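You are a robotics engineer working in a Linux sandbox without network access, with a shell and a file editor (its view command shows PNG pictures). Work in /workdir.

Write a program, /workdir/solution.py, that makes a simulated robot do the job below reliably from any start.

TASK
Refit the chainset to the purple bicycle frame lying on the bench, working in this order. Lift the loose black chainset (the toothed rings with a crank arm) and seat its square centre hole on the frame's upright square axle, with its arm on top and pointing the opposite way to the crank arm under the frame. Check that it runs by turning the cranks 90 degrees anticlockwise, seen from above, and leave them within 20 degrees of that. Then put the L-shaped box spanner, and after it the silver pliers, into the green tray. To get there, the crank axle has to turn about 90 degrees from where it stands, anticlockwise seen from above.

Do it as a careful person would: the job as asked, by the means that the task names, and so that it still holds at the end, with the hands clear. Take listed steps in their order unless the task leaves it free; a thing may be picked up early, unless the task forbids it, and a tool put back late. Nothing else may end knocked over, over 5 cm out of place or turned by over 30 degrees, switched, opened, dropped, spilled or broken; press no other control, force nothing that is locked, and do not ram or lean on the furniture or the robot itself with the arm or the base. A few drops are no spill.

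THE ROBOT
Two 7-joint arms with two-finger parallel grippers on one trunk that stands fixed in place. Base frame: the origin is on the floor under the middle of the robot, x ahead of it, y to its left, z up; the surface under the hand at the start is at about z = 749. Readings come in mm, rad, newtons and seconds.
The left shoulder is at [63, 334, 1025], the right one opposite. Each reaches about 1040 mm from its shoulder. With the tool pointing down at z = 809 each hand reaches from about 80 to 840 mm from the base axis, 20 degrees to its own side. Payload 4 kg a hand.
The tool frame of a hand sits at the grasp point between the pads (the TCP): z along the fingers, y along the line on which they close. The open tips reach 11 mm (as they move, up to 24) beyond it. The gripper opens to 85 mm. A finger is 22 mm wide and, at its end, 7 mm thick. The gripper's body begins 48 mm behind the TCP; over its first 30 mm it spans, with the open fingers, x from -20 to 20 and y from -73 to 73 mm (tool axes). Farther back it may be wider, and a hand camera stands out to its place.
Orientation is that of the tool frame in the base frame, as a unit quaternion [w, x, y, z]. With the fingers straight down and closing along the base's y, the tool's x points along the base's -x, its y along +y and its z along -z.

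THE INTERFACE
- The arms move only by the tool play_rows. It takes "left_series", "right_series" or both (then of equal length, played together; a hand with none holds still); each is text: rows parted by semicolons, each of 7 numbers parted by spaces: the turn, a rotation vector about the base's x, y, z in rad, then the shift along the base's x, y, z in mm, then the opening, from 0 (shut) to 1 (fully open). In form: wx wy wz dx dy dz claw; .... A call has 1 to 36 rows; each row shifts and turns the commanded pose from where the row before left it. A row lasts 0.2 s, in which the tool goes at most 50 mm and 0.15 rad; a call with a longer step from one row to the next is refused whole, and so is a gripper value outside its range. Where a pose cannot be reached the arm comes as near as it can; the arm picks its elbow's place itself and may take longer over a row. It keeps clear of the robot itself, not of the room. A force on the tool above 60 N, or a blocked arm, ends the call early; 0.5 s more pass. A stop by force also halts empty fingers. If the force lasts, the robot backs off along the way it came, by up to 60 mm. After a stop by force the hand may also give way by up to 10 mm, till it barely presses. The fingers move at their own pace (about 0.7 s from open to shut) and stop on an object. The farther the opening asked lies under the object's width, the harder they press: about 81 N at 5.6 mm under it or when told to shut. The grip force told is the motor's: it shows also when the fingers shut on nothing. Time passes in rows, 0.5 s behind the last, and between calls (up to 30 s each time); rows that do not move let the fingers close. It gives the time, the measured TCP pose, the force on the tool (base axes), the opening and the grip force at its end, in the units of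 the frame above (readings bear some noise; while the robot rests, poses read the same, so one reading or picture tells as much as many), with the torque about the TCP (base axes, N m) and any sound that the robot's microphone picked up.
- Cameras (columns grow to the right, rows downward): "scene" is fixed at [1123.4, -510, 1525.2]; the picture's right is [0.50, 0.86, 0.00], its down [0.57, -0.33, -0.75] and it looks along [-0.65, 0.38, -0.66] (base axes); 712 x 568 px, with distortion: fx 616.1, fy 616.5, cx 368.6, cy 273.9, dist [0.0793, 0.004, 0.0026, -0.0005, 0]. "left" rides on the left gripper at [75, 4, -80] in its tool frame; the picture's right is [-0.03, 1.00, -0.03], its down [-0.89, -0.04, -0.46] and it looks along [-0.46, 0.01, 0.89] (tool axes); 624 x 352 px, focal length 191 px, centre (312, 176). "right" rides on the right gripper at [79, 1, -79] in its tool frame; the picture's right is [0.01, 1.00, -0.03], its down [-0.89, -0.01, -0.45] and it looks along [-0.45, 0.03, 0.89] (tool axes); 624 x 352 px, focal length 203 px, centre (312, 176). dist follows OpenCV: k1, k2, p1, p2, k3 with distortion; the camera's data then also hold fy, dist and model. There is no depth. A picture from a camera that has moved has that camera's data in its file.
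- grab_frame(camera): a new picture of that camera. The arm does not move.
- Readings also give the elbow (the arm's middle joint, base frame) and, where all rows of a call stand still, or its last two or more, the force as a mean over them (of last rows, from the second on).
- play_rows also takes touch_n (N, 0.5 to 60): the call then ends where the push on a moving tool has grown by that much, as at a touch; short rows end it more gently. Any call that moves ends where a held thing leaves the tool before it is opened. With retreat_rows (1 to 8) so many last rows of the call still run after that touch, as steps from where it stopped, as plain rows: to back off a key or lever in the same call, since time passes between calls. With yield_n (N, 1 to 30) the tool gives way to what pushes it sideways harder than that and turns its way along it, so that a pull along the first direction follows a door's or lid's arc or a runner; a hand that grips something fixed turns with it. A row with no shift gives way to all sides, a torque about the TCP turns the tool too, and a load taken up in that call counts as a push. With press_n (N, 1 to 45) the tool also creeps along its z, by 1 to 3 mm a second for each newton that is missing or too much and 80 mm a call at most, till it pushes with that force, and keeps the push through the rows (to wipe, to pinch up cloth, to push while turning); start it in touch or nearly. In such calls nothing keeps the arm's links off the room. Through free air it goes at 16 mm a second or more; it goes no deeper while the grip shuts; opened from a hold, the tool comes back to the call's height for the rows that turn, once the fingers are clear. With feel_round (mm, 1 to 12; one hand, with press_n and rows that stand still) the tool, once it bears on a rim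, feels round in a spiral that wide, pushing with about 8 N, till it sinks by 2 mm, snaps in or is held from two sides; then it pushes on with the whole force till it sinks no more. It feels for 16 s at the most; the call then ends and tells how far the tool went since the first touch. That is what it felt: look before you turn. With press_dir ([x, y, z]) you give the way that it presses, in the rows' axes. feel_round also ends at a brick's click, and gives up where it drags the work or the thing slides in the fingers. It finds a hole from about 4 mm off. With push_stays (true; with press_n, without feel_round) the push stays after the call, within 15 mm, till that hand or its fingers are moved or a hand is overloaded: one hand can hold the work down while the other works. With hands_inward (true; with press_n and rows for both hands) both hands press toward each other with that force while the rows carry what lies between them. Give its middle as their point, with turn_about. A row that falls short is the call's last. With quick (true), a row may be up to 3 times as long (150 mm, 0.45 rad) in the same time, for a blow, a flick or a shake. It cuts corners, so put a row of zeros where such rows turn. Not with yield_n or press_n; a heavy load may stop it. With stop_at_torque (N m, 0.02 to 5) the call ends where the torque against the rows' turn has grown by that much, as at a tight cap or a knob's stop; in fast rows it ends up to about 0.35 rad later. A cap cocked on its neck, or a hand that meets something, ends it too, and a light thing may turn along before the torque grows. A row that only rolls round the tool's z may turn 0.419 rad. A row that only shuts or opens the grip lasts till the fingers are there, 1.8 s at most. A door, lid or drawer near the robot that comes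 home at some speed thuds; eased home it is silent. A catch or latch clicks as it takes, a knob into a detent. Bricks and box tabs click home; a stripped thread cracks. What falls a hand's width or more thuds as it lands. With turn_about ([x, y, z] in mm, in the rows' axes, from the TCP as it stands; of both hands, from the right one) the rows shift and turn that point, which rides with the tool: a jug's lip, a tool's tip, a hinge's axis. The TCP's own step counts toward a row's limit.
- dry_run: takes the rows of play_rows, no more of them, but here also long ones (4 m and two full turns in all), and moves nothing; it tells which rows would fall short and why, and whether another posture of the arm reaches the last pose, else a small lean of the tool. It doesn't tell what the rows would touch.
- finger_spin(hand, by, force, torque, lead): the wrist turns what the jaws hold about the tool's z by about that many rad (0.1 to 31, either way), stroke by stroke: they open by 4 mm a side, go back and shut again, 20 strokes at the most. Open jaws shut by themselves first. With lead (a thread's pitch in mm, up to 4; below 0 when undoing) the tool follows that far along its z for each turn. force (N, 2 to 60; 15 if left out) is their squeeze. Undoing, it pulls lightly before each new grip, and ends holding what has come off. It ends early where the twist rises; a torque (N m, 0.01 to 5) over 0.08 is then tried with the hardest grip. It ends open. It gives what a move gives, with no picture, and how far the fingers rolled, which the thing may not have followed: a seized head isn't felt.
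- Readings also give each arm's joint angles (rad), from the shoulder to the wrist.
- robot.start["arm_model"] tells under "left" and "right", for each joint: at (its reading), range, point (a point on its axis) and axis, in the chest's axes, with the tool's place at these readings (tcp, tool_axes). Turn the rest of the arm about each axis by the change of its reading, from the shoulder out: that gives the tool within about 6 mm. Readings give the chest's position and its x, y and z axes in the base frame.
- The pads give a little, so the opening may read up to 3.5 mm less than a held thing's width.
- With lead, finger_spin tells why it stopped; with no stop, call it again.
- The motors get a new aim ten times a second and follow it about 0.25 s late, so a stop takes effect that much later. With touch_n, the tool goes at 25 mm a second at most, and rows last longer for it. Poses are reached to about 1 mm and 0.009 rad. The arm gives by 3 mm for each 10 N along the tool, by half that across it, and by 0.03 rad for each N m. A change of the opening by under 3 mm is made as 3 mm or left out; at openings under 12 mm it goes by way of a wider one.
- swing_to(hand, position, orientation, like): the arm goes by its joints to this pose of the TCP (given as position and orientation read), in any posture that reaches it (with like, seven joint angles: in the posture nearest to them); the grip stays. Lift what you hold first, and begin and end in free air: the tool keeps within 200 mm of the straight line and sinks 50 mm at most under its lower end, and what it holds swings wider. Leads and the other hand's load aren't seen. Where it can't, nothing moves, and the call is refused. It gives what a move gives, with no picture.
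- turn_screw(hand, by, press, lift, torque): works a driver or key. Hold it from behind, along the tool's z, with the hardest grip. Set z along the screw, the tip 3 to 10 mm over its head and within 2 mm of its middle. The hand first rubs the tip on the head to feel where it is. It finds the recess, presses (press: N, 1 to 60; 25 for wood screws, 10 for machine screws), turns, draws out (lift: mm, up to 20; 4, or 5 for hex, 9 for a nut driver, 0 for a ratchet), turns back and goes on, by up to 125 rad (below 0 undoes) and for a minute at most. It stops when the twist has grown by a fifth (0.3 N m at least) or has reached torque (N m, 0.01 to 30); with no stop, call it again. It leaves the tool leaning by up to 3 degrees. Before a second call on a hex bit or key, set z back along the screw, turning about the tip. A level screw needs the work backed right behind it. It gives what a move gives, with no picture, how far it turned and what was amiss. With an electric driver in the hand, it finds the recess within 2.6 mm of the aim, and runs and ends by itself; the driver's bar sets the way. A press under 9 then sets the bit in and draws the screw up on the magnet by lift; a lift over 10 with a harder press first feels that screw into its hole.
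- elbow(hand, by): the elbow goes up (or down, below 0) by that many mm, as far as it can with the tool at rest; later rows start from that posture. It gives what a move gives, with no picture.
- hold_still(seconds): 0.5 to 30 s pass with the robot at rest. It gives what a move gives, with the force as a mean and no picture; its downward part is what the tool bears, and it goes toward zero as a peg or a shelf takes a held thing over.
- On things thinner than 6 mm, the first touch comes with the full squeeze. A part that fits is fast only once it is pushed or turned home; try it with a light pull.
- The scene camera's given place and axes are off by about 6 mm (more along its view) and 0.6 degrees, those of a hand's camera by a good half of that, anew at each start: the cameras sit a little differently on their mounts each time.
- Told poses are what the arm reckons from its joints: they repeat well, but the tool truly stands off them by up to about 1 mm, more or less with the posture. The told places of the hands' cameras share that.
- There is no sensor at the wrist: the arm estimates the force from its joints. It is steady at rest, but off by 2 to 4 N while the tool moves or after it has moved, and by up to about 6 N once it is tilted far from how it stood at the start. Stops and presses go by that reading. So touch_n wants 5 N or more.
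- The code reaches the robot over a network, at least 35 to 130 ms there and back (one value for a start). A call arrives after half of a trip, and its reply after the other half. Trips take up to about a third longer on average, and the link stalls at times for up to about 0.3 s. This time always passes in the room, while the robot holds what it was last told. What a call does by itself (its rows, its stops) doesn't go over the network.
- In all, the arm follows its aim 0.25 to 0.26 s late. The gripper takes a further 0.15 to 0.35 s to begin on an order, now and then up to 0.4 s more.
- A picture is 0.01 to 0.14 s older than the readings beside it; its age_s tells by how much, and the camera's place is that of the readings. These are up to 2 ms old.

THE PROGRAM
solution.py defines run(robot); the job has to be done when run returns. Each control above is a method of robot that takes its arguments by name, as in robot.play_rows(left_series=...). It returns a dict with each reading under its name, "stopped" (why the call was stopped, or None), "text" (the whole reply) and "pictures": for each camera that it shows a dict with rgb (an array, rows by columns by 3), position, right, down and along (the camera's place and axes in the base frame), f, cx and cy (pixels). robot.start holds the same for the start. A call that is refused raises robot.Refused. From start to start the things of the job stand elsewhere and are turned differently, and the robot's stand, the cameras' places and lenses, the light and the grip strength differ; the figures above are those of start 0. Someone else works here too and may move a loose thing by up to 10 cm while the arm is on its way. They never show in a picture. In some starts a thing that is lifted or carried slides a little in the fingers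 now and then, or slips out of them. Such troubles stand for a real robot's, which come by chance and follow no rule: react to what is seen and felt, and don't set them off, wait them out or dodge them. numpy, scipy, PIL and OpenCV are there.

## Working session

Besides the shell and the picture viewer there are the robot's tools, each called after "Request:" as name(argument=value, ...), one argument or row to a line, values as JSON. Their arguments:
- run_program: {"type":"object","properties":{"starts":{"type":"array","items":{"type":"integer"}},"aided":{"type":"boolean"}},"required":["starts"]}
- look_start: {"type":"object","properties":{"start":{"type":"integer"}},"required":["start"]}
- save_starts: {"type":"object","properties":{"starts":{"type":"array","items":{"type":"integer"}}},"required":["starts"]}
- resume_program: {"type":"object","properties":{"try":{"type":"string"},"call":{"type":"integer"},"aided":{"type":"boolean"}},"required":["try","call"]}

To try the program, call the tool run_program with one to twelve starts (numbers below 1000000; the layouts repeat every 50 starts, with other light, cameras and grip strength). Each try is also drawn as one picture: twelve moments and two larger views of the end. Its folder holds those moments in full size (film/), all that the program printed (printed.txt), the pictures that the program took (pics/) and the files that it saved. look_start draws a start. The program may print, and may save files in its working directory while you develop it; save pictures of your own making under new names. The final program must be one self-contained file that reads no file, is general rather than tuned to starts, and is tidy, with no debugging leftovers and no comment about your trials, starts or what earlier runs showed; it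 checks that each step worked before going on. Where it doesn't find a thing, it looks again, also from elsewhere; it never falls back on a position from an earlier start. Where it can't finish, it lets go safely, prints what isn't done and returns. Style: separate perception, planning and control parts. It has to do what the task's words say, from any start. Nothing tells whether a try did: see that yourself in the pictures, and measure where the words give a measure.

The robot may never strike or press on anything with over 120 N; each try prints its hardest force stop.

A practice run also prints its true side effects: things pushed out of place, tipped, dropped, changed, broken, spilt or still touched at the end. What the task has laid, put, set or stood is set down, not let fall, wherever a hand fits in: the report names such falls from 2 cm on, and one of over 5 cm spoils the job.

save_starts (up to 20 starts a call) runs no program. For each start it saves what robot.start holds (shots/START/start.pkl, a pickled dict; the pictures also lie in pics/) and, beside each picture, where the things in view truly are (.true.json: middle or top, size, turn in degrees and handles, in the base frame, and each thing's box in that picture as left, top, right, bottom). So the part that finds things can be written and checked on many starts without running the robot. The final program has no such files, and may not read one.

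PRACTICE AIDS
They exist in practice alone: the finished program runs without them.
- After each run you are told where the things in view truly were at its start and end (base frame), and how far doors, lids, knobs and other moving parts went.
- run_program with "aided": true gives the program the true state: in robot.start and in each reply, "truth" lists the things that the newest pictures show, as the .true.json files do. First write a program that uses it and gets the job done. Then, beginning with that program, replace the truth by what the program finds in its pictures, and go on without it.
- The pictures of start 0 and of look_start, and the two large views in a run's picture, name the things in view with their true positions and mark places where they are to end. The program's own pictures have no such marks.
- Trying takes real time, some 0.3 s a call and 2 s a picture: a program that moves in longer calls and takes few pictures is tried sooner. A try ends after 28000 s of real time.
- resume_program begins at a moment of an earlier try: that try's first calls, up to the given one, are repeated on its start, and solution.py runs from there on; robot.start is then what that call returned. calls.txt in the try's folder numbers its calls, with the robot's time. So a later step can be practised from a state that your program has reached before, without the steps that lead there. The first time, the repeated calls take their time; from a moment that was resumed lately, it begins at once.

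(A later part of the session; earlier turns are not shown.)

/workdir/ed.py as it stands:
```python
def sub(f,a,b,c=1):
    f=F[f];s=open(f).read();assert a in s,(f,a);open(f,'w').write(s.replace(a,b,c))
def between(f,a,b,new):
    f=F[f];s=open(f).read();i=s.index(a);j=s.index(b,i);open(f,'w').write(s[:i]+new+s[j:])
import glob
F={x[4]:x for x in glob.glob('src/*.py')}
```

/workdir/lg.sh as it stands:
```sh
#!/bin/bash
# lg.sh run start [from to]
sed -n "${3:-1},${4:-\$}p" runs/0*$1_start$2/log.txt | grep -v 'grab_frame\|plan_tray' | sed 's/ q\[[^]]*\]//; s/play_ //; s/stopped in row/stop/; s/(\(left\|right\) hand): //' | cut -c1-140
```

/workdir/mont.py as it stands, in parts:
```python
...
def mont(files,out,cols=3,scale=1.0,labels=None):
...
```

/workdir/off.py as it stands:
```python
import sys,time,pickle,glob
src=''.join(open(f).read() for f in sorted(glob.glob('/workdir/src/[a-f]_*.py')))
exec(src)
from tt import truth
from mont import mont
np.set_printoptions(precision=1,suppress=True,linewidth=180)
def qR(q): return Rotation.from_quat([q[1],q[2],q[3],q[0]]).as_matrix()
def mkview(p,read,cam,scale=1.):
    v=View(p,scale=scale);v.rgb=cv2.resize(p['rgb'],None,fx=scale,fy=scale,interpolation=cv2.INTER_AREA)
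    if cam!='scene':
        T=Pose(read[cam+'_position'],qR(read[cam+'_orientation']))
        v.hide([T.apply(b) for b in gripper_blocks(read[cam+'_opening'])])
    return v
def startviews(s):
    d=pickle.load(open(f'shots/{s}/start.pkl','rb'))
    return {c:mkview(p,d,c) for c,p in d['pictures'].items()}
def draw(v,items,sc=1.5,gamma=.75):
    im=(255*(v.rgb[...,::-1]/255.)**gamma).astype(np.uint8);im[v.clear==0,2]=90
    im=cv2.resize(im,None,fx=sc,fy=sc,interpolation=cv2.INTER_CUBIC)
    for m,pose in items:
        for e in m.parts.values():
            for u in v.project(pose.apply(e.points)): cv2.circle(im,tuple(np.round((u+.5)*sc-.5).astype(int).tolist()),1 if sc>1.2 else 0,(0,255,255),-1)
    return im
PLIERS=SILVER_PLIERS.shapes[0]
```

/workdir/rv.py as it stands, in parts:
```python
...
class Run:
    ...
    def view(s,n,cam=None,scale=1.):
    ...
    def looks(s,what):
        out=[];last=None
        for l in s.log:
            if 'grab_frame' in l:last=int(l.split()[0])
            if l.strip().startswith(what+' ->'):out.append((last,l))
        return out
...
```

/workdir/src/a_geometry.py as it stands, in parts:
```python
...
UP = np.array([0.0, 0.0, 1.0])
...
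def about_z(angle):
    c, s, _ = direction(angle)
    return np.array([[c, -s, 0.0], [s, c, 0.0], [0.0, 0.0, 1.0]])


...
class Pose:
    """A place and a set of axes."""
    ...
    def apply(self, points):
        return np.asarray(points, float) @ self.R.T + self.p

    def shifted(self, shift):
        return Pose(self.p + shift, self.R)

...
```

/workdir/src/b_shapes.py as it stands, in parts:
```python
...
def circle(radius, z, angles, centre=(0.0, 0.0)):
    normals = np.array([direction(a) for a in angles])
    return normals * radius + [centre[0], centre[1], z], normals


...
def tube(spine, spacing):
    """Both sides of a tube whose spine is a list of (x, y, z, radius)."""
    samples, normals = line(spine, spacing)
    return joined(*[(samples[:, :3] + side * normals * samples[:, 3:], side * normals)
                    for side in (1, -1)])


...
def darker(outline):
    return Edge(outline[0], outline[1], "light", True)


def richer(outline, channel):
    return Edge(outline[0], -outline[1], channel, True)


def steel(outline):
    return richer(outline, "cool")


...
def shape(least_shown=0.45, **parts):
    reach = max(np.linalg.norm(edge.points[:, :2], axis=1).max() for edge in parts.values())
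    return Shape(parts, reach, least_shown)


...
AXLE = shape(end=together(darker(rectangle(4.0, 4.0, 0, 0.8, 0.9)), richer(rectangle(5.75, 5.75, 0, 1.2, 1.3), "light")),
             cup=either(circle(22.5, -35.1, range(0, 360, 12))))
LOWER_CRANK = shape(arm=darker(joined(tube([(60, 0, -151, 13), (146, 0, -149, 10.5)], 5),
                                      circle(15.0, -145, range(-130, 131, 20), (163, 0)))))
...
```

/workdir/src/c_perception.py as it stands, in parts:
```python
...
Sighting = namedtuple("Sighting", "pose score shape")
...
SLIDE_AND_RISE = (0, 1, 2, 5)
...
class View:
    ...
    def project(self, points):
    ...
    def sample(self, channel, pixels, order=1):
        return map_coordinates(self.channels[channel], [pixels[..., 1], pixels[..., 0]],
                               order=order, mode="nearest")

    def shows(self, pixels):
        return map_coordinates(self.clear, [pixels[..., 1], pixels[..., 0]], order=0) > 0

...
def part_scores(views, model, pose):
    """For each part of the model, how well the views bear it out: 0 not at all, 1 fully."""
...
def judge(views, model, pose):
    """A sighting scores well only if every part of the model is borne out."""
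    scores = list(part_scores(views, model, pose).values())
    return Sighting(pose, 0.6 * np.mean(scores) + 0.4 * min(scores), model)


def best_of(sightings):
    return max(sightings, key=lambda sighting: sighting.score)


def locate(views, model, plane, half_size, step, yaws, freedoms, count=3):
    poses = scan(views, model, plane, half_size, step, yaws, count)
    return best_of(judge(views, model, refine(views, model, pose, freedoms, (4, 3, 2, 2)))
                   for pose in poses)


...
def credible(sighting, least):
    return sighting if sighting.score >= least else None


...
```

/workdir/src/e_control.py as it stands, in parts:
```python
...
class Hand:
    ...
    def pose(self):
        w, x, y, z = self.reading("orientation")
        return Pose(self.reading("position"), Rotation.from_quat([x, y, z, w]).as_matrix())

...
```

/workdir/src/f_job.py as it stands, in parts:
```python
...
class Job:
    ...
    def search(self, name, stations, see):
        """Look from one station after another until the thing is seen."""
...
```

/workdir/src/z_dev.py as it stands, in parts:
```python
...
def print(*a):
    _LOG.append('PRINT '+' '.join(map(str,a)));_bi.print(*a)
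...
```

```bash
cd /workdir && for s in 15 8 12; do echo == $s; ./lg.sh 15 $s | grep -m1 -B7 -A9 'PRINT Setback' | cut -c1-110; done; for s in 7 11; do echo == $s; grep -v grab_frame runs/015_start$s/log.txt | grep -m1 -B14 -A12 'PRINT Setback' | cut -c1-170; done
```

```text
== 15
    see_tool_closely -> (517.8 -36.1 747.3 y-88.6 t0.0) s=0.94  0.6s
91 t190 l n2  (517.9 -16.0 807.9 y-88.5 t0.4) op85.2 F[-0.3, -0.9, -0.4]  
92 t191 l n2  (517.7 -15.9 807.7 y-88.5 t0.4) op40.0 F[-0.1, -0.9, -0.4]  
93 t195 l n28 {'touch_n': 6} (517.5 -15.7 767.9 y-88.5 t0.3) op40.0 F[-0.4, -0.3, -0.1] stop 16 the force on t
94 t196 l n1  (517.3 -15.7 771.5 y-88.5 t0.4) op40.0 F[0.1, -0.7, -2.3]  
95 t197 l n2  (517.3 -15.6 771.3 y-88.5 t0.4) op16.8 F[-0.1, -0.4, -2.4]  
96 t199 l n21  (508.9 -11.5 865.6 y-88.7 t0.4) op0.0 F[-1.1, 0.0, -0.5] stop 5 the held thing  
PRINT Setback: the left arm stopped: stop 5 the held thing left the tool; the commanded pose is now the measur
97 t200 l n2  (509.0 -11.8 865.9 y-88.7 t0.4) op16.0 F[-1.0, 0.2, -0.9]  
98 t202 l n4  (509.2 -10.7 955.8 y-88.5 t0.3) op16.0 F[0.8, -0.6, -0.4]  
99 t204 l n2  (509.1 -11.7 955.8 y-88.5 t0.3) op84.8 F[0.4, -0.5, -0.1]  
100 t208 l n19  (499.6 561.4 1150.0 y-0.1 t0.1) op84.8 F[-0.7, 0.5, -0.7]  
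    see_tray -> (435.8 302.1 747.3 y103.5 t0.0) s=0.98  0.2s
    see_tool -> (531.3 -40.6 747.3 y-56.0 t0.0) s=0.94  3.1s
103 t217 l n22  (520.8 -24.6 831.8 y-55.9 t0.3) op84.8 F[-0.1, 0.5, -0.1]  
    see_tool_closely -> (531.5 -28.3 747.3 y-54.7 t0.0) s=0.94  0.6s
105 t219 l n2  (520.3 -11.6 807.5 y-54.9 t0.3) op84.8 F[0.2, 1.0, -1.2]  
== 8
    see_tool_closely -> (563.8 -401.6 743.0 y-110.9 t0.0) s=0.97  0.7s
76 t146 r n2  (570.8 -383.3 803.7 y69.3 t0.3) op85.2 F[-1.3, 0.5, -0.2]  
77 t148 r n2  (570.8 -383.4 804.0 y69.3 t0.2) op40.0 F[-1.3, 0.3, -0.2]  
78 t152 r n28 {'touch_n': 6} (571.3 -382.6 764.9 y68.8 t0.0) op40.0 F[-0.8, 0.5, 0.4] stop 15 the force on  
79 t152 r n1  (571.4 -382.7 768.3 y68.8 t0.0) op40.0 F[-1.3, -0.4, -0.3]  
80 t154 r n2  (571.1 -382.4 768.2 y68.8 t0.0) op16.8 F[0.1, 0.5, -1.2]  
81 t156 r n25  (570.1 -376.6 858.6 y66.2 t0.3) op0.0 F[0.2, -0.1, 0.1] stop 5 the held thing 
PRINT Setback: the right arm stopped: stop 5 the held thing left the tool; the commanded pose is now the measu
82 t157 r n2  (570.2 -376.2 858.5 y66.3 t0.3) op15.9 F[0.0, 0.1, 0.0]  
83 t159 r n4  (570.1 -376.0 949.0 y66.3 t0.3) op15.9 F[-1.4, 0.4, -0.7]  
84 t160 r n2  (570.1 -375.9 948.8 y66.3 t0.3) op85.2 F[-1.2, 0.2, -0.8]  
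    see_tray -> (453.9 327.6 743.0 y157.2 t0.0) s=0.87  0.2s
86 t164 r n15  (499.5 -561.4 1149.3 y-0.2 t0.2) op85.2 F[-0.4, -0.2, 0.2]  
    see_tool -> (563.8 -401.2 743.0 y-107.7 t0.0) s=0.95  3.1s
88 t172 r n15  (547.9 -62.8 1063.2 y-0.0 t0.3) op85.2 F[0.2, 0.4, -0.3]  
90 t176 r n17  (569.9 -381.8 828.6 y72.8 t0.2) op85.2 F[-0.5, 0.2, 0.1]  
    see_tool_closely -> (563.7 -399.6 743.0 y-108.1 t0.0) s=0.96  0.6s
== 12
PRINT Done: turning the cranks
53 t109 l n17  (498.6 560.0 1149.9 y-0.1 t0.1) op85.2 F[-0.2, -0.9, 0.1]  
    see_tray -> (578.9 237.5 747.6 y135.0 t0.0) s=0.81  0.2s
    see_tool -> (327.4 -237.6 747.6 y-102.1 t0.0) s=0.71  1.0s
56 t119 l n27  (327.8 -238.0 833.0 y-102.2 t0.1) op85.2 F[0.1, -1.8, 0.5]  
    rejected (399.9 -237.8 747.6 y-113.7 t0.0) s=0.38
    see_tool_closely -> None  0.3s
PRINT Setback: the box spanner is no longer where it was seen
58 t126 l n27  (500.8 561.3 1149.7 y0.2 t0.2) op85.2 F[0.2, -1.9, -0.5]  
    see_tray -> (579.1 237.6 747.6 y135.0 t0.0) s=0.81  0.2s
    see_tool -> (422.2 -242.6 747.6 y-116.5 t0.0) s=0.86  1.0s
61 t136 l n26  (421.9 -242.4 832.8 y63.3 t0.4) op85.2 F[-0.5, -1.7, 0.4]  
    see_tool_closely -> (421.6 -245.9 747.6 y-115.8 t0.0) s=0.73  0.3s
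63 t138 l n2  (421.5 -245.5 808.6 y64.3 t0.3) op85.2 F[0.0, -0.7, 0.6]  
64 t139 l n2  (421.5 -245.5 808.7 y64.3 t0.3) op43.2 F[0.0, -0.7, 0.7]  
65 t143 l n28 {'touch_n': 6} (421.7 -246.6 769.9 y64.3 t0.5) op43.2 F[1.9, -1.6, 1.9] stop 15 the force on t 
66 t144 l n1  (421.8 -246.8 773.0 y64.3 t0.5) op43.2 F[0.7, -1.7, -0.4]  
== 7
10 t23 play_ l n5  (673.3 141.1 1001.0 y-62.1 t45.9) op85.2 F[0.5, 2.6, -1.2] q[24, 39, 42, 87, -77, 70, 106]  
12 t25 play_ l n4  (727.2 127.0 990.9 y-62.1 t46.0) op85.2 F[0.5, 0.2, -0.6] q[21, 45, 39, 75, -78, 70, 100]  
    see_axle -> (723.9 132.3 949.9 y-89.5 t0.0) s=0.90  1.2s
14 t30 play_ l n19  (729.1 135.4 990.9 y28.3 t46.3) op85.2 F[0.7, 1.3, -1.7] q[67, 67, 89, 77, -51, 51, -23]  
NOTE second 90 (719.9 130.3 949.9 y-89.5 t0.0) s=0.69
16 t33 play_ l n10  (723.8 133.0 1029.8 y-17.0 t24.8) op85.2 F[0.4, 1.1, -0.9] q[44, 47, 65, 64, -53, 69, 29]  
17 t37 play_ l n17  (657.1 -145.0 902.9 y-78.3 t46.4) op85.2 F[1.9, -0.1, 0.2] q[40, 56, 33, 67, -83, 61, 98]  
    see_chainset_closely -> (656.1 -155.9 839.9 y70.8 t0.1) s=0.93  0.1s
19 t39 play_ l n2  (654.4 -147.9 886.7 y-79.3 t46.0) op85.2 F[0.4, 0.6, -0.7] q[40, 58, 32, 68, -83, 60, 100]  
20 t40 play_ l n2  (654.4 -147.9 886.8 y-79.3 t46.0) op53.2 F[0.4, 0.6, -0.7] q[40, 58, 32, 68, -83, 60, 100]  
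21 t44 play_ l n27 {'touch_n': 6} (654.1 -147.7 851.0 y-79.1 t46.4) op53.2 F[0.5, 1.0, -0.2] q[40, 60, 31, 70, -87, 58, 105] stopped in row 17 (left hand): the force on t
22 t45 play_ l n1  (653.9 -147.7 853.1 y-79.1 t46.3) op53.2 F[1.2, 1.2, -1.6] q[40, 60, 31, 70, -87, 58, 105]  
23 t47 play_ l n2  (654.1 -147.5 853.2 y-79.1 t46.3) op35.6 F[1.7, 1.0, -1.6] q[40, 60, 31, 70, -87, 58, 105]  
24 t49 play_ l n21  (654.1 -148.4 941.0 y-79.2 t46.5) op25.2 F[1.1, 0.6, -0.9] q[41, 54, 35, 67, -81, 62, 95] stopped in row 5 (left hand): the held thing  
PRINT Setback: the left arm stopped: stopped in row 5 (left hand): the held thing left the tool; the commanded pose is now the measured one
25 t52 play_ l n14  (653.5 -147.2 893.2 y-79.2 t46.5) op0.0 F[0.0, 1.3, -1.3] q[40, 56, 32, 69, -83, 59, 100]  
26 t56 play_ l n28 {'touch_n': 12} (655.1 -147.8 858.3 y-79.3 t46.8) op0.0 F[0.1, 0.1, 0.5] q[39, 59, 31, 70, -87, 58, 105] stopped in row 16 (left hand): the force on t 
27 t58 play_ l n2  (654.9 -147.0 859.1 y-78.7 t46.5) op16.8 F[1.9, 1.5, 1.4] q[39, 59, 31, 69, -86, 58, 104]  
28 t59 play_ l n4  (654.6 -147.6 948.3 y-78.8 t46.3) op16.0 F[1.3, 0.5, -1.3] q[41, 53, 35, 65, -79, 63, 93]  
29 t61 play_ l n2  (654.6 -147.4 948.2 y-78.6 t46.3) op85.2 F[1.3, 0.5, -1.3] q[41, 53, 34, 65, -79, 63, 93]  
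30 t63 play_ l n8  (570.6 -59.7 1100.8 y-75.5 t26.9) op85.2 F[0.3, 0.8, 0.2] q[51, 37, 49, 60, -52, 83, 66]  
    see_chainset -> (654.2 -154.6 838.1 y72.3 t0.8) s=0.92  1.4s
    plan_hub_grip -> [left (7.4 4.3 16.6 y-150.0 t46.0)]  0.0s
32 t68 play_ l n11  (656.0 241.0 1005.7 y-59.7 t45.9) op85.2 F[0.5, 1.7, -1.2] q[16, 37, 46, 90, -76, 77, 113]  
34 t70 play_ l n5  (668.1 143.2 1007.1 y-59.3 t46.1) op85.2 F[0.3, 1.5, -0.9] q[26, 37, 45, 89, -78, 69, 105]  
36 t71 play_ l n4  (723.4 129.2 996.1 y-59.3 t46.1) op85.2 F[0.5, 2.5, -0.7] q[23, 44, 42, 78, -79, 70, 99]  
    see_axle -> (722.6 129.7 947.5 y-89.7 t0.0) s=0.88  1.3s
== 11
    see_axle -> (644.0 149.8 941.1 y-176.2 t0.0) s=0.84  1.3s
14 t30 play_ l n17  (647.3 146.7 997.2 y32.8 t42.3) op85.3 F[-1.9, 1.2, 0.6] q[73, 49, 72, 87, -19, 43, -44]  
NOTE second 90 (644.7 147.8 941.1 y-176.2 t0.0) s=0.54
16 t33 play_ l n9  (644.0 150.2 1021.1 y-12.6 t24.9) op85.3 F[-1.2, -0.9, 0.2] q[43, 29, 40, 84, -24, 49, 13]  
17 t36 play_ l n14  (614.4 -130.3 892.7 y-56.7 t43.6) op85.3 F[-2.0, -3.3, -0.7] q[26, 44, -11, 89, -52, 10, 73]  
    see_chainset_closely -> (620.7 -138.2 829.8 y93.3 t0.3) s=0.98  0.1s
19 t37 play_ l n2  (616.9 -132.7 877.1 y-57.0 t41.8) op85.3 F[-1.6, -1.1, -1.5] q[29, 46, -8, 87, -51, 13, 71]  
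20 t39 play_ l n2  (616.9 -132.6 877.0 y-57.0 t41.8) op53.3 F[-1.5, -1.1, -1.7] q[29, 46, -8, 87, -51, 13, 71]  
21 t43 play_ l n27 {'touch_n': 6} (617.0 -132.7 841.8 y-57.1 t42.4) op53.3 F[-0.5, -1.2, 1.1] q[23, 50, -18, 89, -51, 6, 77] stopped in row 16 (left hand): the force on t
22 t43 play_ l n1  (616.5 -132.7 843.9 y-57.3 t42.4) op53.3 F[-0.7, -0.3, -0.4] q[23, 50, -17, 89, -51, 6, 77]  
23 t45 play_ l n2  (616.5 -132.6 843.9 y-57.3 t42.4) op35.6 F[0.0, 0.8, -0.4] q[23, 50, -17, 89, -51, 6, 77]  
24 t50 play_ l n21  (642.5 77.6 1016.5 y-122.7 t42.0) op35.6 F[-0.8, -0.5, -8.2] q[6, 71, -13, 4, -30, 118, 99]  
25 t51 play_ l n5  (642.2 80.5 1017.8 y-122.6 t41.9) op35.6 F[0.7, -1.7, -9.7] q[6, 70, -13, 6, -30, 118, 100]  
26 t51 play_ l n5  (642.2 79.8 1017.1 y-122.6 t42.0) op35.6 F[0.5, -1.2, -9.4] q[6, 70, -13, 6, -30, 118, 100]  
PRINT Setback: the left arm fell short of its goal
27 t56 play_ l n19  (616.7 -133.0 884.5 y-57.7 t42.7) op35.6 F[-1.7, 0.3, -8.3] q[24, 46, -15, 87, -39, 11, 63]  
28 t60 play_ l n29 {'touch_n': 12} (616.2 -131.5 844.0 y-57.3 t42.3) op35.6 F[-1.0, -2.9, -4.5] q[21, 50, -20, 89, -39, 5, 65] stopped in row 17 (left hand): the force on
29 t63 play_ l n2  (616.5 -131.8 842.6 y-57.3 t42.3) op51.2 F[-2.5, -1.3, 0.0] q[21, 51, -20, 89, -39, 5, 65]  
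30 t64 play_ l n4  (616.1 -131.9 933.0 y-57.1 t42.1) op51.2 F[0.3, -1.3, 0.8] q[28, 41, -8, 85, -37, 19, 56]  
31 t66 play_ l n2  (616.0 -132.1 933.2 y-57.3 t42.2) op85.3 F[0.4, -1.4, 0.6] q[28, 41, -8, 85, -37, 19, 56]  
32 t68 play_ l n10  (569.9 -60.2 1099.9 y-75.2 t26.9) op85.3 F[-0.3, -0.6, -0.5] q[30, 32, 3, 59, -22, 71, 52]  
    see_chainset -> (620.1 -136.5 827.4 y93.8 t1.6) s=0.87  1.4s
    plan_hub_grip -> [right (-8.3 -2.2 16.6 y15.0 t46.0)]  0.0s
34 t74 play_ l n17  (500.0 560.3 1150.1 y0.1 t0.3) op85.3 F[-1.3, -0.3, -0.3] q[-11, 28, 33, 53, -15, 102, 38]  
35 t78 play_ r n20  (522.4 107.5 997.7 y18.8 t45.8) op85.3 F[-0.6, -2.4, 4.7] q[51, 27, -6, 99, 66, 31, -89]  
37 t80 play_ r n5  (621.0 98.4 998.5 y18.5 t46.2) op85.3 F[1.1, -1.0, 4.2] q[39, 34, -10, 88, 61, 28, -74]  
39 t82 play_ r n4  (645.2 149.3 988.0 y18.6 t46.2) op85.3 F[-1.0, -0.4, 4.8] q[41, 41, -12, 76, 58, 33, -70]  
```

```bash
cd /workdir && grep -H 'see_axle\|see_frame' runs/01[35]_start*/log.txt | sed 's/runs.//; s/.log.txt: */ /' | cut -c1-90
```

```text
013_start0 see_frame -> (689.8 86.1 940.6 y-0.4 t0.0) s=0.54  0.4s
013_start0 see_axle -> (691.0 84.2 940.7 y-94.0 t0.0) s=0.78  0.9s
013_start2 see_frame -> (736.1 24.4 942.3 y-6.2 t0.0) s=0.49  0.3s
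013_start2 see_axle -> (734.8 30.1 954.1 y-95.6 t0.0) s=0.80  1.0s
013_start29 see_frame -> (735.0 135.2 941.5 y3.2 t0.0) s=0.50  0.4s
013_start29 see_axle -> (731.7 140.3 949.4 y-91.4 t0.0) s=0.88  0.9s
013_start37 see_frame -> (746.1 110.9 943.7 y0.0 t0.0) s=0.49  0.3s
013_start37 see_axle -> (739.7 116.4 953.3 y-89.4 t0.0) s=0.90  1.0s
013_start4 see_frame -> (729.4 61.3 928.0 y-1.0 t0.0) s=0.47  0.3s
013_start4 see_axle -> (725.6 75.7 944.4 y-86.8 t0.0) s=0.77  0.9s
013_start5 see_frame -> (720.9 137.9 934.9 y1.7 t0.0) s=0.50  0.4s
013_start5 see_axle -> (726.8 139.0 930.6 y-89.0 t0.0) s=0.87  1.0s
015_start10 see_frame -> (647.3 54.3 932.1 y-0.9 t0.0) s=0.59  0.5s
015_start10 see_axle -> (646.7 68.3 930.7 y-96.0 t0.0) s=0.77  1.2s
015_start11 see_frame -> (641.8 147.1 946.8 y4.7 t0.0) s=0.52  0.5s
015_start11 see_axle -> (644.0 149.8 941.1 y-176.2 t0.0) s=0.84  1.3s
015_start11 see_axle -> (649.4 149.9 935.1 y-174.9 t0.0) s=0.77  1.2s
015_start12 see_frame -> (715.5 24.7 935.8 y-6.0 t0.0) s=0.45  0.5s
015_start12 see_axle -> (713.1 30.0 943.5 y-95.7 t0.0) s=0.88  1.3s
015_start13 see_frame -> (664.8 -9.0 944.2 y-6.8 t0.0) s=0.51  0.5s
015_start13 see_axle -> (667.0 -4.4 939.3 y-98.1 t0.0) s=0.85  1.2s
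015_start14 see_frame -> (732.2 87.3 934.2 y-3.5 t0.0) s=0.44  0.5s
015_start14 see_axle -> (739.3 91.9 941.1 y-92.8 t0.0) s=0.79  1.2s
015_start15 see_frame -> (653.7 124.3 945.5 y1.1 t0.0) s=0.50  0.5s
015_start15 see_axle -> (655.2 129.6 939.2 y-90.6 t0.0) s=0.85  1.2s
015_start6 see_frame -> (702.3 136.8 939.0 y-0.8 t0.0) s=0.53  0.5s
015_start6 see_axle -> (697.8 141.3 955.9 y-91.6 t0.0) s=0.86  1.3s
015_start7 see_frame -> (727.2 126.3 940.8 y0.0 t0.0) s=0.56  0.4s
015_start7 see_axle -> (723.9 132.3 949.9 y-89.5 t0.0) s=0.90  1.2s
015_start7 see_axle -> (722.6 129.7 947.5 y-89.7 t0.0) s=0.88  1.3s
015_start8 see_frame -> (641.2 190.1 939.0 y5.4 t0.0) s=0.53  0.5s
015_start8 see_axle -> (645.9 191.7 933.2 y-85.6 t0.0) s=0.84  1.2s
015_start9 see_frame -> (650.8 28.6 937.2 y-5.6 t0.0) s=0.59  0.5s
015_start9 see_axle -> (650.9 36.5 940.5 y-94.2 t0.0) s=0.81  1.2s
```

View /workdir/runs/015_start11/film.png

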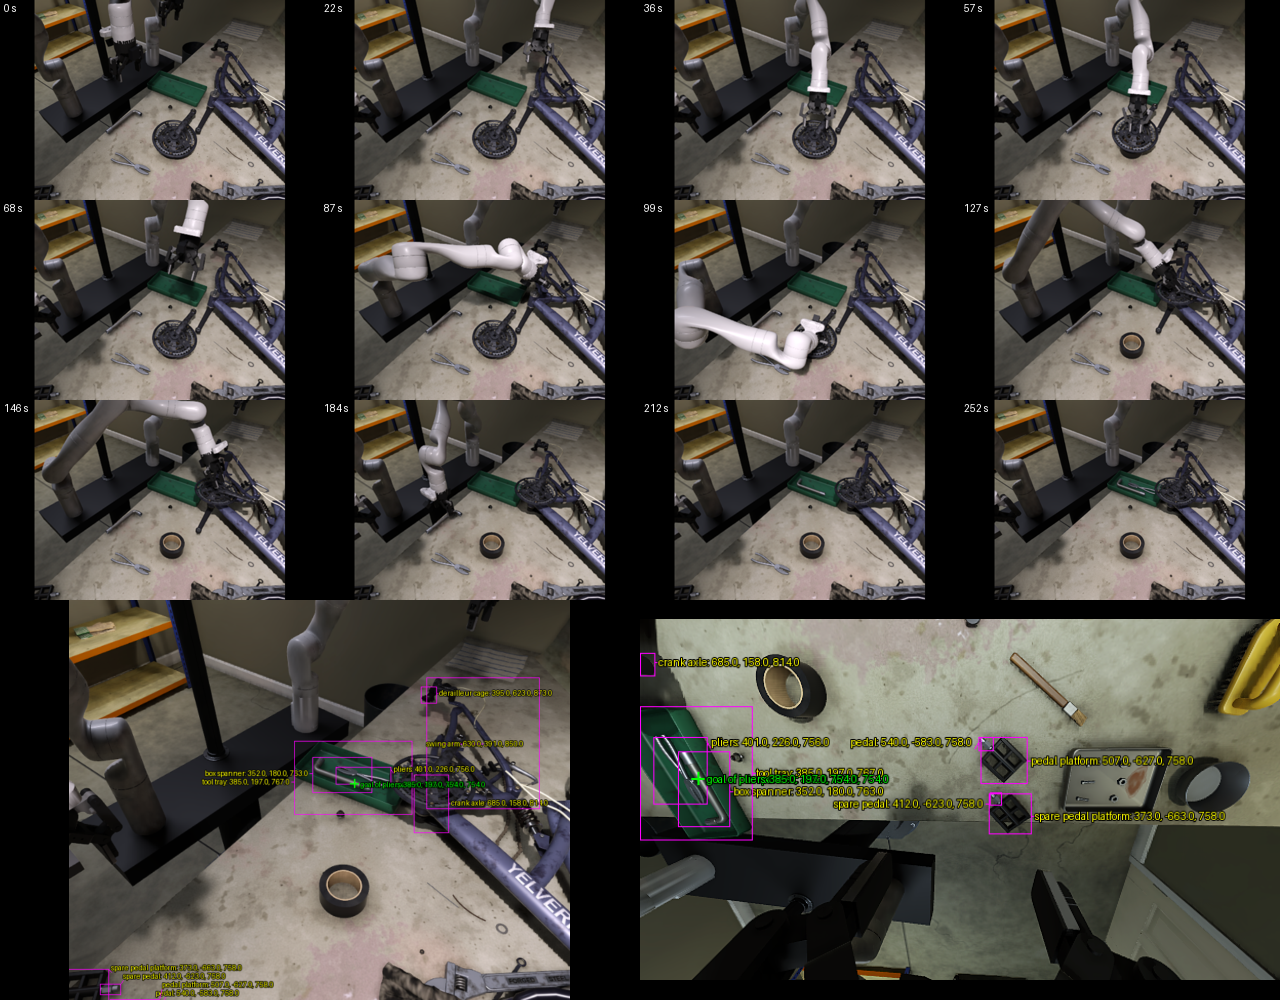

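```bash
cd /workdir && cat > t12.py <<'EOF'
from rv import *
import re
def P(l):
    m=re.search(r'\((\S+) (\S+) (\S+) y(\S+)',l)
    return m and Pose([float(x) for x in m.groups()[:3]],about_z(float(m.group(4))))
R=Run(15,11);out=[]
for n,l in R.looks('see_axle'):
    A=P(l)
    for k in (n-4,n-2,n):
        v=R.view(k);out.append(draw(v,[(LOWER_CRANK,A@Pose([0,0,0],about_z(a))) for a in (0,90)],1.))
for n,l in R.looks('see_frame')+R.looks('see_chainset')[:1]:
    out.append(draw(R.view(n),[(LOWER_CRANK,A@Pose([0,0,0],about_z(a))) for a in (0,90)],1.))
mont(out,'v/t10.png',3,.8)
EOF
python3 t12.py
```

```text
(no output)
```

View /workdir/v/t10.png

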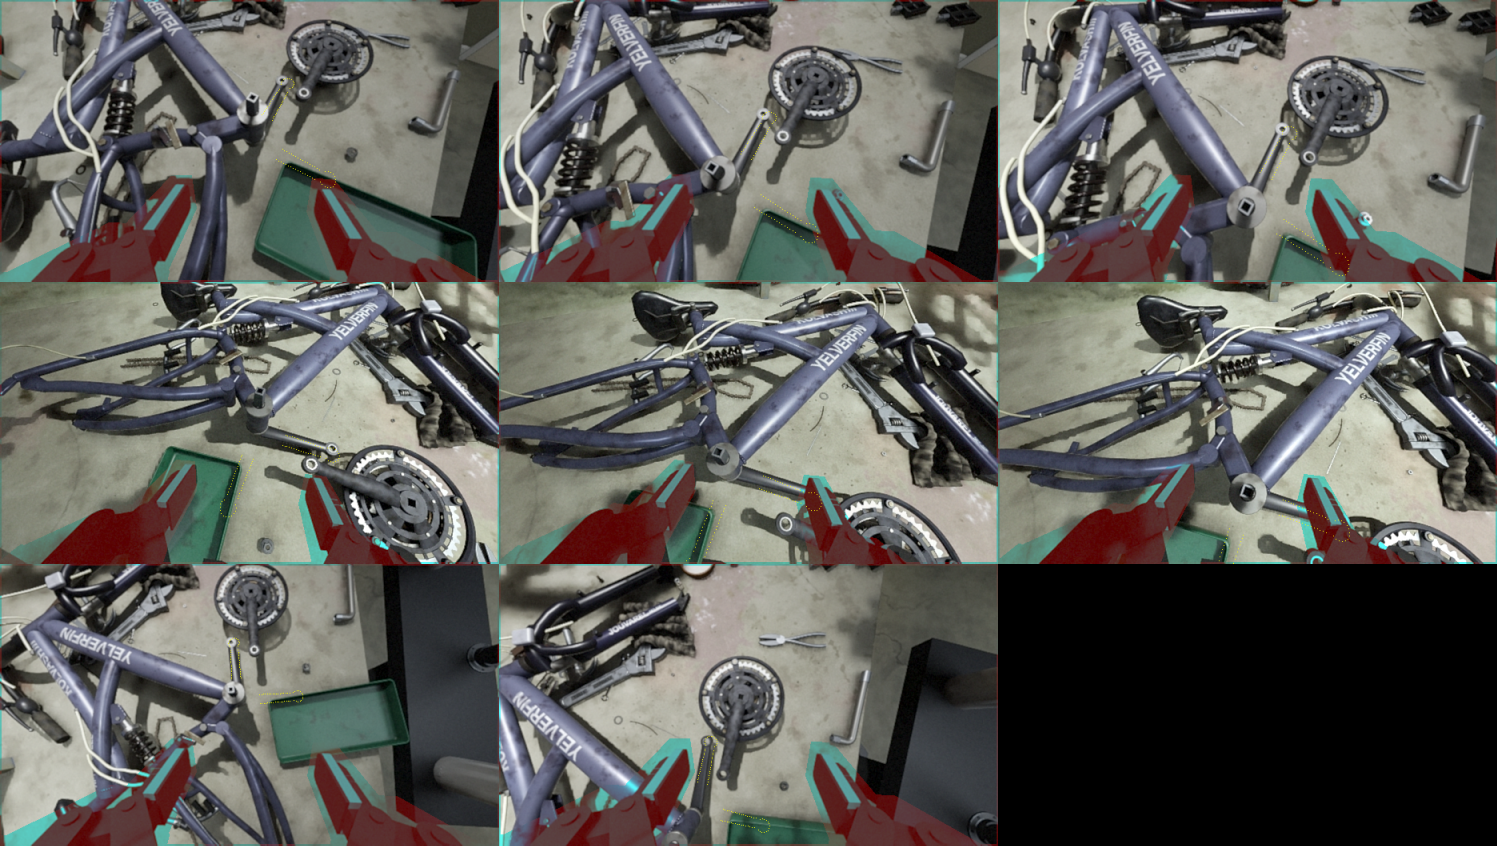

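```bash
cd /workdir && cat >> rv.py <<'EOF'
import re
def LP(l):
    m=re.search(r'\((\S+) (\S+) (\S+) y(\S+)',l)
    return m and Pose([float(x) for x in m.groups()[:3]],about_z(float(m.group(4))))
def allruns(*ns): return [(n,int(d.split('start')[1])) for n in ns for d in sorted(glob.glob('runs/%03d_start*'%n))]
def ortho(v,pose,x0,x1,y0,y1,z,sc=2):
    xs,ys=np.arange(x0,x1,1/sc),np.arange(y1,y0,-1/sc)
    g=np.stack(np.meshgrid(xs,ys,[z]),-1)[:,:,0];u=v.project(pose.apply(g)).astype(np.float32)
    return cv2.remap(v.rgb[...,::-1].copy(),u[...,0],u[...,1],cv2.INTER_CUBIC)
EOF
cat > t12.py <<'EOF'
from rv import *
out=[]
for r,s in allruns(13,15):
    R=Run(r,s);n,l=R.looks('see_axle')[0];A=LP(l)
    if s==11:A=A@Pose([0,0,0],about_z(90))
    for k in (R.looks('see_frame')[0][0],n-4): out.append(ortho(R.view(k),A,20,200,-30,30,-146))
mont(out,'v/t10.png',4,1)
EOF
python3 t12.py
```

```text
(no output)
```

View /workdir/v/t10.png

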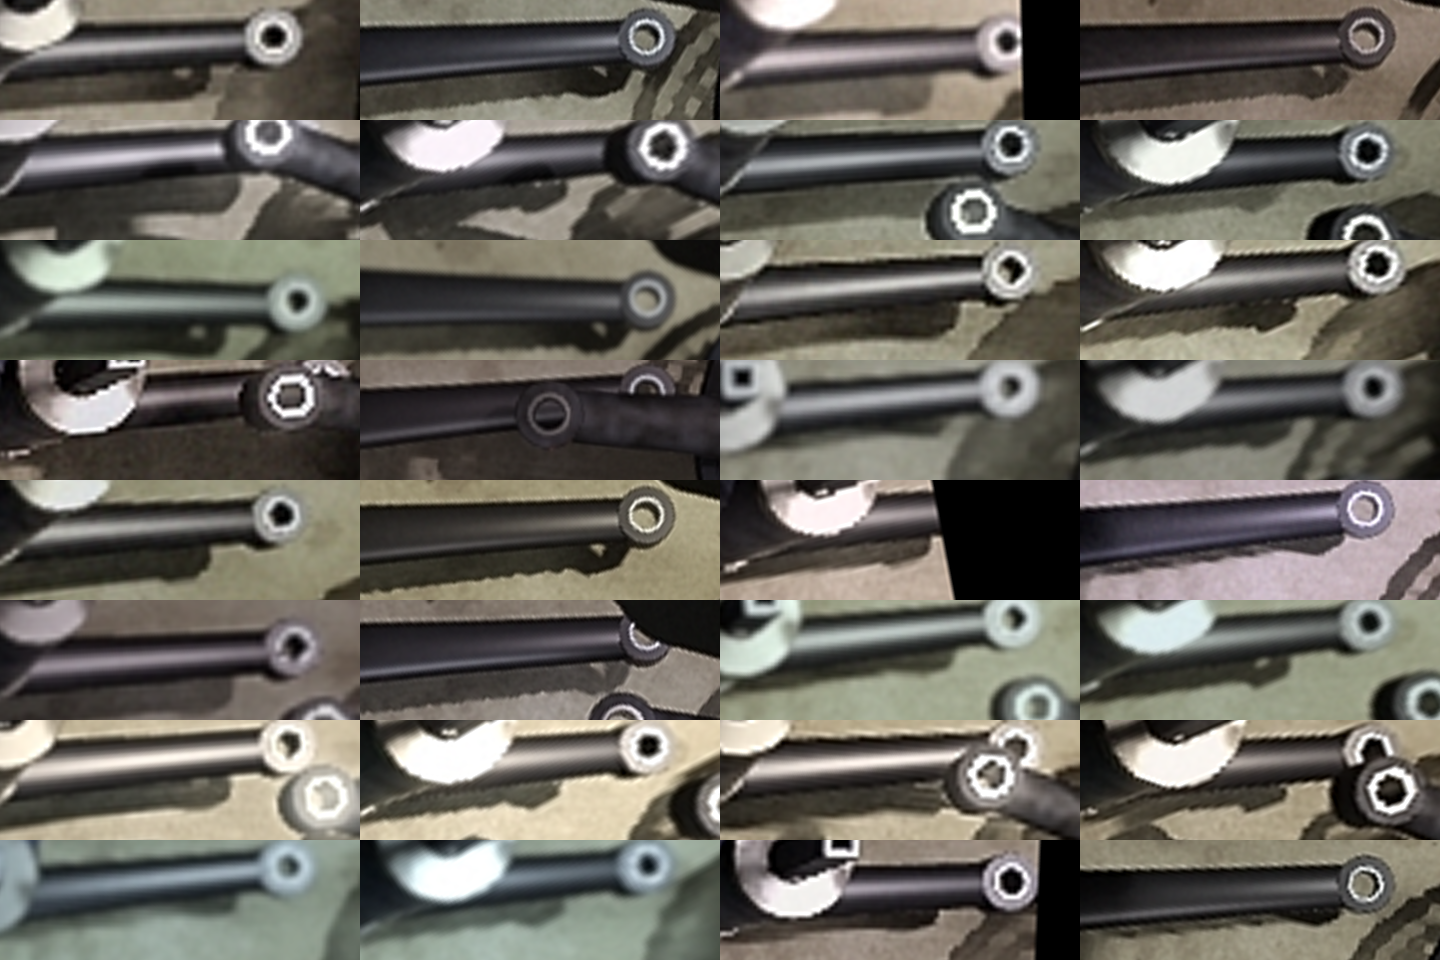

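```bash
cd /workdir && cat > t12.py <<'EOF'
from rv import *
sides=tube([(60, 0, -151, 13), (146, 0, -149, 10.5)], 5)
M=shape(dark=darker(sides),grey=steel(sides))
EYE=shape(hole=darker(circle(6,-143,range(0,360,30),(163,0))),ring=richer(circle(9,-143,range(0,360,30),(163,0)),'light'))
strip=np.array([(x,y,-150) for x in range(70,146,5) for y in (-9,-4,0,4,9)])
wide=np.array([(x,y,-150) for x in range(70,146,5) for y in (-18,18)])
for r,s in allruns(13,15):
    R=Run(r,s)
    for n,l in R.looks('see_axle'):
        A=LP(l)
        if s==11:A=A@Pose([0,0,0],about_z(90))
        V=[R.view(k) for k in (R.looks('see_frame')[0][0],n-4,n-2,n)]
        row=[]
        for q in range(4):
            F=[]
            for v in V:
                g=best_of(judge([v],M,A@Pose([0,0,0],about_z(90*q+a))) for a in np.arange(-10,10.1,.5))
                sc=part_scores([v],M,g.pose);u=v.project(g.pose.apply(strip));sh=v.shows(u)
                F.append([sc['dark'],sc['grey'],(v.sample('green',u)*sh).mean()/3,(v.sample('purple',u)*sh).mean()/3])
            row.append(' '.join('%3d'%x for x in 100*np.mean(F,0)))
        print('%2d'%s,' | '.join(row))
EOF
python3 t12.py
```

```text
 0  89  95   0   4 |  45  56   0  50 |  24  24   0  38 |  18  12   0   0
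 2  99  87   0   0 |  34  44   0  47 |  26  19   0  22 |  19  13   0   0
29  87  84   0   1 |  36  43   0  63 |  17  20   0  31 |  54   6  29   0
37  91  88   0   0 |  35  51   0  65 |  29  14   0  23 |  17  10   0   0
 4  87  90   0   0 |  28  23   0  46 |  23  19  37  27 |  17   7   0   0
 5  86  88   0   0 |  33  51   0  40 |  38  21   0  15 |  16  15   0   0
10  71  78   0   3 |  47  52   0  71 |  25  29   0  44 |  19  12   0   0
11  92  89   0   0 |  28  46   0  63 |  29  21   0  35 |  57  25  66   0
11  79  90   0   0 |  45  39   0  44 |  28  24   0  22 |  56  24  43   0
12  96  84   0   0 |  28  42   0  31 |  41  23  33  13 |  17  13   0   0
13  90  88   0  36 |  32  43   0  58 |  31  31   0  37 |  24  12   0   0
14  99  94   0   8 |  27  45   0  60 |  29  17   0  34 |  58  22  33   0
15  92  85   0   0 |  43  46   0  41 |  30  17   0  22 |  18  12  11   0
 6  91  76   0   0 |  37  43   0  44 |  29  28  19  29 |  23  17  40   0
 7  85  81   0   0 |  36  43   0  50 |  51  45  12  27 |  48  33  45   0
 7  90  78   0   0 |  38  44   0  46 |  49  41  11  36 |  49  35  47   0
 8  91  89   0   4 |  37  57   0  75 |  48  22  31  34 |  46  15  44   0
 9  86  89   0   1 |  44  27   0  44 |  36  32  13  11 |  36  27  23   0
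```

```bash
cd /workdir && cat > e1.py <<'EOF'
from ed import *
between('b','LOWER_CRANK = shape','LOWER_CRANK_BODY','''LOWER_CRANK_SIDES = tube([(60, 0, -151, 13), (146, 0, -149, 10.5)], 5)
LOWER_CRANK = shape(shade=darker(LOWER_CRANK_SIDES), hue=steel(LOWER_CRANK_SIDES))
''')
between('c','def see_axle','def settle_chainset','''def lower_crank_score(views, flat):
    """How well the views show the crank under the frame pointing about as this flat faces."""
    poses = [flat @ Pose([0, 0, 0], about_z(aside)) for aside in np.arange(-10, 10.5, 0.5)]
    return np.mean([best_of(judge([view], LOWER_CRANK, pose) for pose in poses).score for view in views])


def see_axle(views, frame):
    """The top of the axle, turned so that x is the flat that faces along the lower crank."""
    square = best_of(locate(views, AXLE, frame.shifted(rise * UP), (24, 24), 0.7, range(0, 90, 5),
                            SLIDE_AND_RISE, 1) for rise in range(-30, 31, 6))
    flats = [square.pose @ Pose([0, 0, 0], about_z(angle)) for angle in range(0, 360, 90)]
    crank = best_of(Sighting(flat, lower_crank_score(views, flat), AXLE) for flat in flats)
    return credible(square, 0.5) and credible(crank, 0.52)


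''')
EOF
python3 e1.py; cat > t12.py <<'EOF'
from rv import *
for r,s in allruns(13,15):
    R=Run(r,s)
    for n,l in R.looks('see_axle'):
        A=LP(l)
        if s==11:A=A@Pose([0,0,0],about_z(90))
        V=[R.view(k) for k in (n-4,n-2,n)]
        print(s,np.array([100*lower_crank_score(V,A@Pose([0,0,0],about_z(90*q))) for q in range(4)]).round(),end='; ')
out=[]
for r,s in allruns(13,15):
    R=Run(r,s);bench=LP(R.looks('see_tray')[0][1]).p[2]
    ks=[int(l.split()[0]) for l,m in zip(R.log,R.log[1:]) if 'grab_frame' in l and not m.startswith(' ') and int(l.split()[0])>R.looks('see_tray')[0][0]]
    if not ks: continue
    v=R.view(ks[0]);O=Pose([0,0,bench],about_z(-90))
    xs,ys=np.arange(-250,450,2.5),np.arange(750,250,-2.5)
    g=O.apply(np.stack(np.meshgrid(xs,ys,[8]),-1)[:,:,0]);u=v.project(g);c=v.sample('cool',u);sh=v.shows(u)
    c=cv2.GaussianBlur(c,(0,0),1.2);mid=np.median(c[60:130,100:180])
    im=ortho(v,O,-250,450,250,750,8,.4);im2=im.copy();im2[c-mid>.8]=(0,0,255);im2[c-mid<-1.2]=(0,255,0);im2[~sh]=(255,0,0)
    cv2.putText(im,str(s),(4,16),0,.6,(0,255,255),2);out.append(np.hstack([im,im2]))
print(len(out));mont(out,'v/t10.png',3,.9)
EOF
python3 t12.py
```

```text
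0 [90. 54. 19. 13.]; 2 [93. 41. 20. 15.]; 29 [83. 41. 15. 15.]; 37 [88. 43. 17. 12.]; 4 [88. 20. 19. 11.]; 5 [84. 43. 26. 15.]; 10 [78. 53. 28. 12.]; 11 [88. 39. 22. 34.]; 11 [78. 44. 25. 34.]; 12 [90. 33. 28. 13.]; 13 [97. 35. 30. 17.]; 14 [97. 34. 19. 31.]; 15 [87. 47. 22. 14.]; 6 [79. 39. 27. 19.]; 7 [81. 40. 45. 36.]; 7 [82. 42. 41. 39.]; 8 [88. 43. 28. 23.]; 9 [93. 32. 33. 32.]; 11
```

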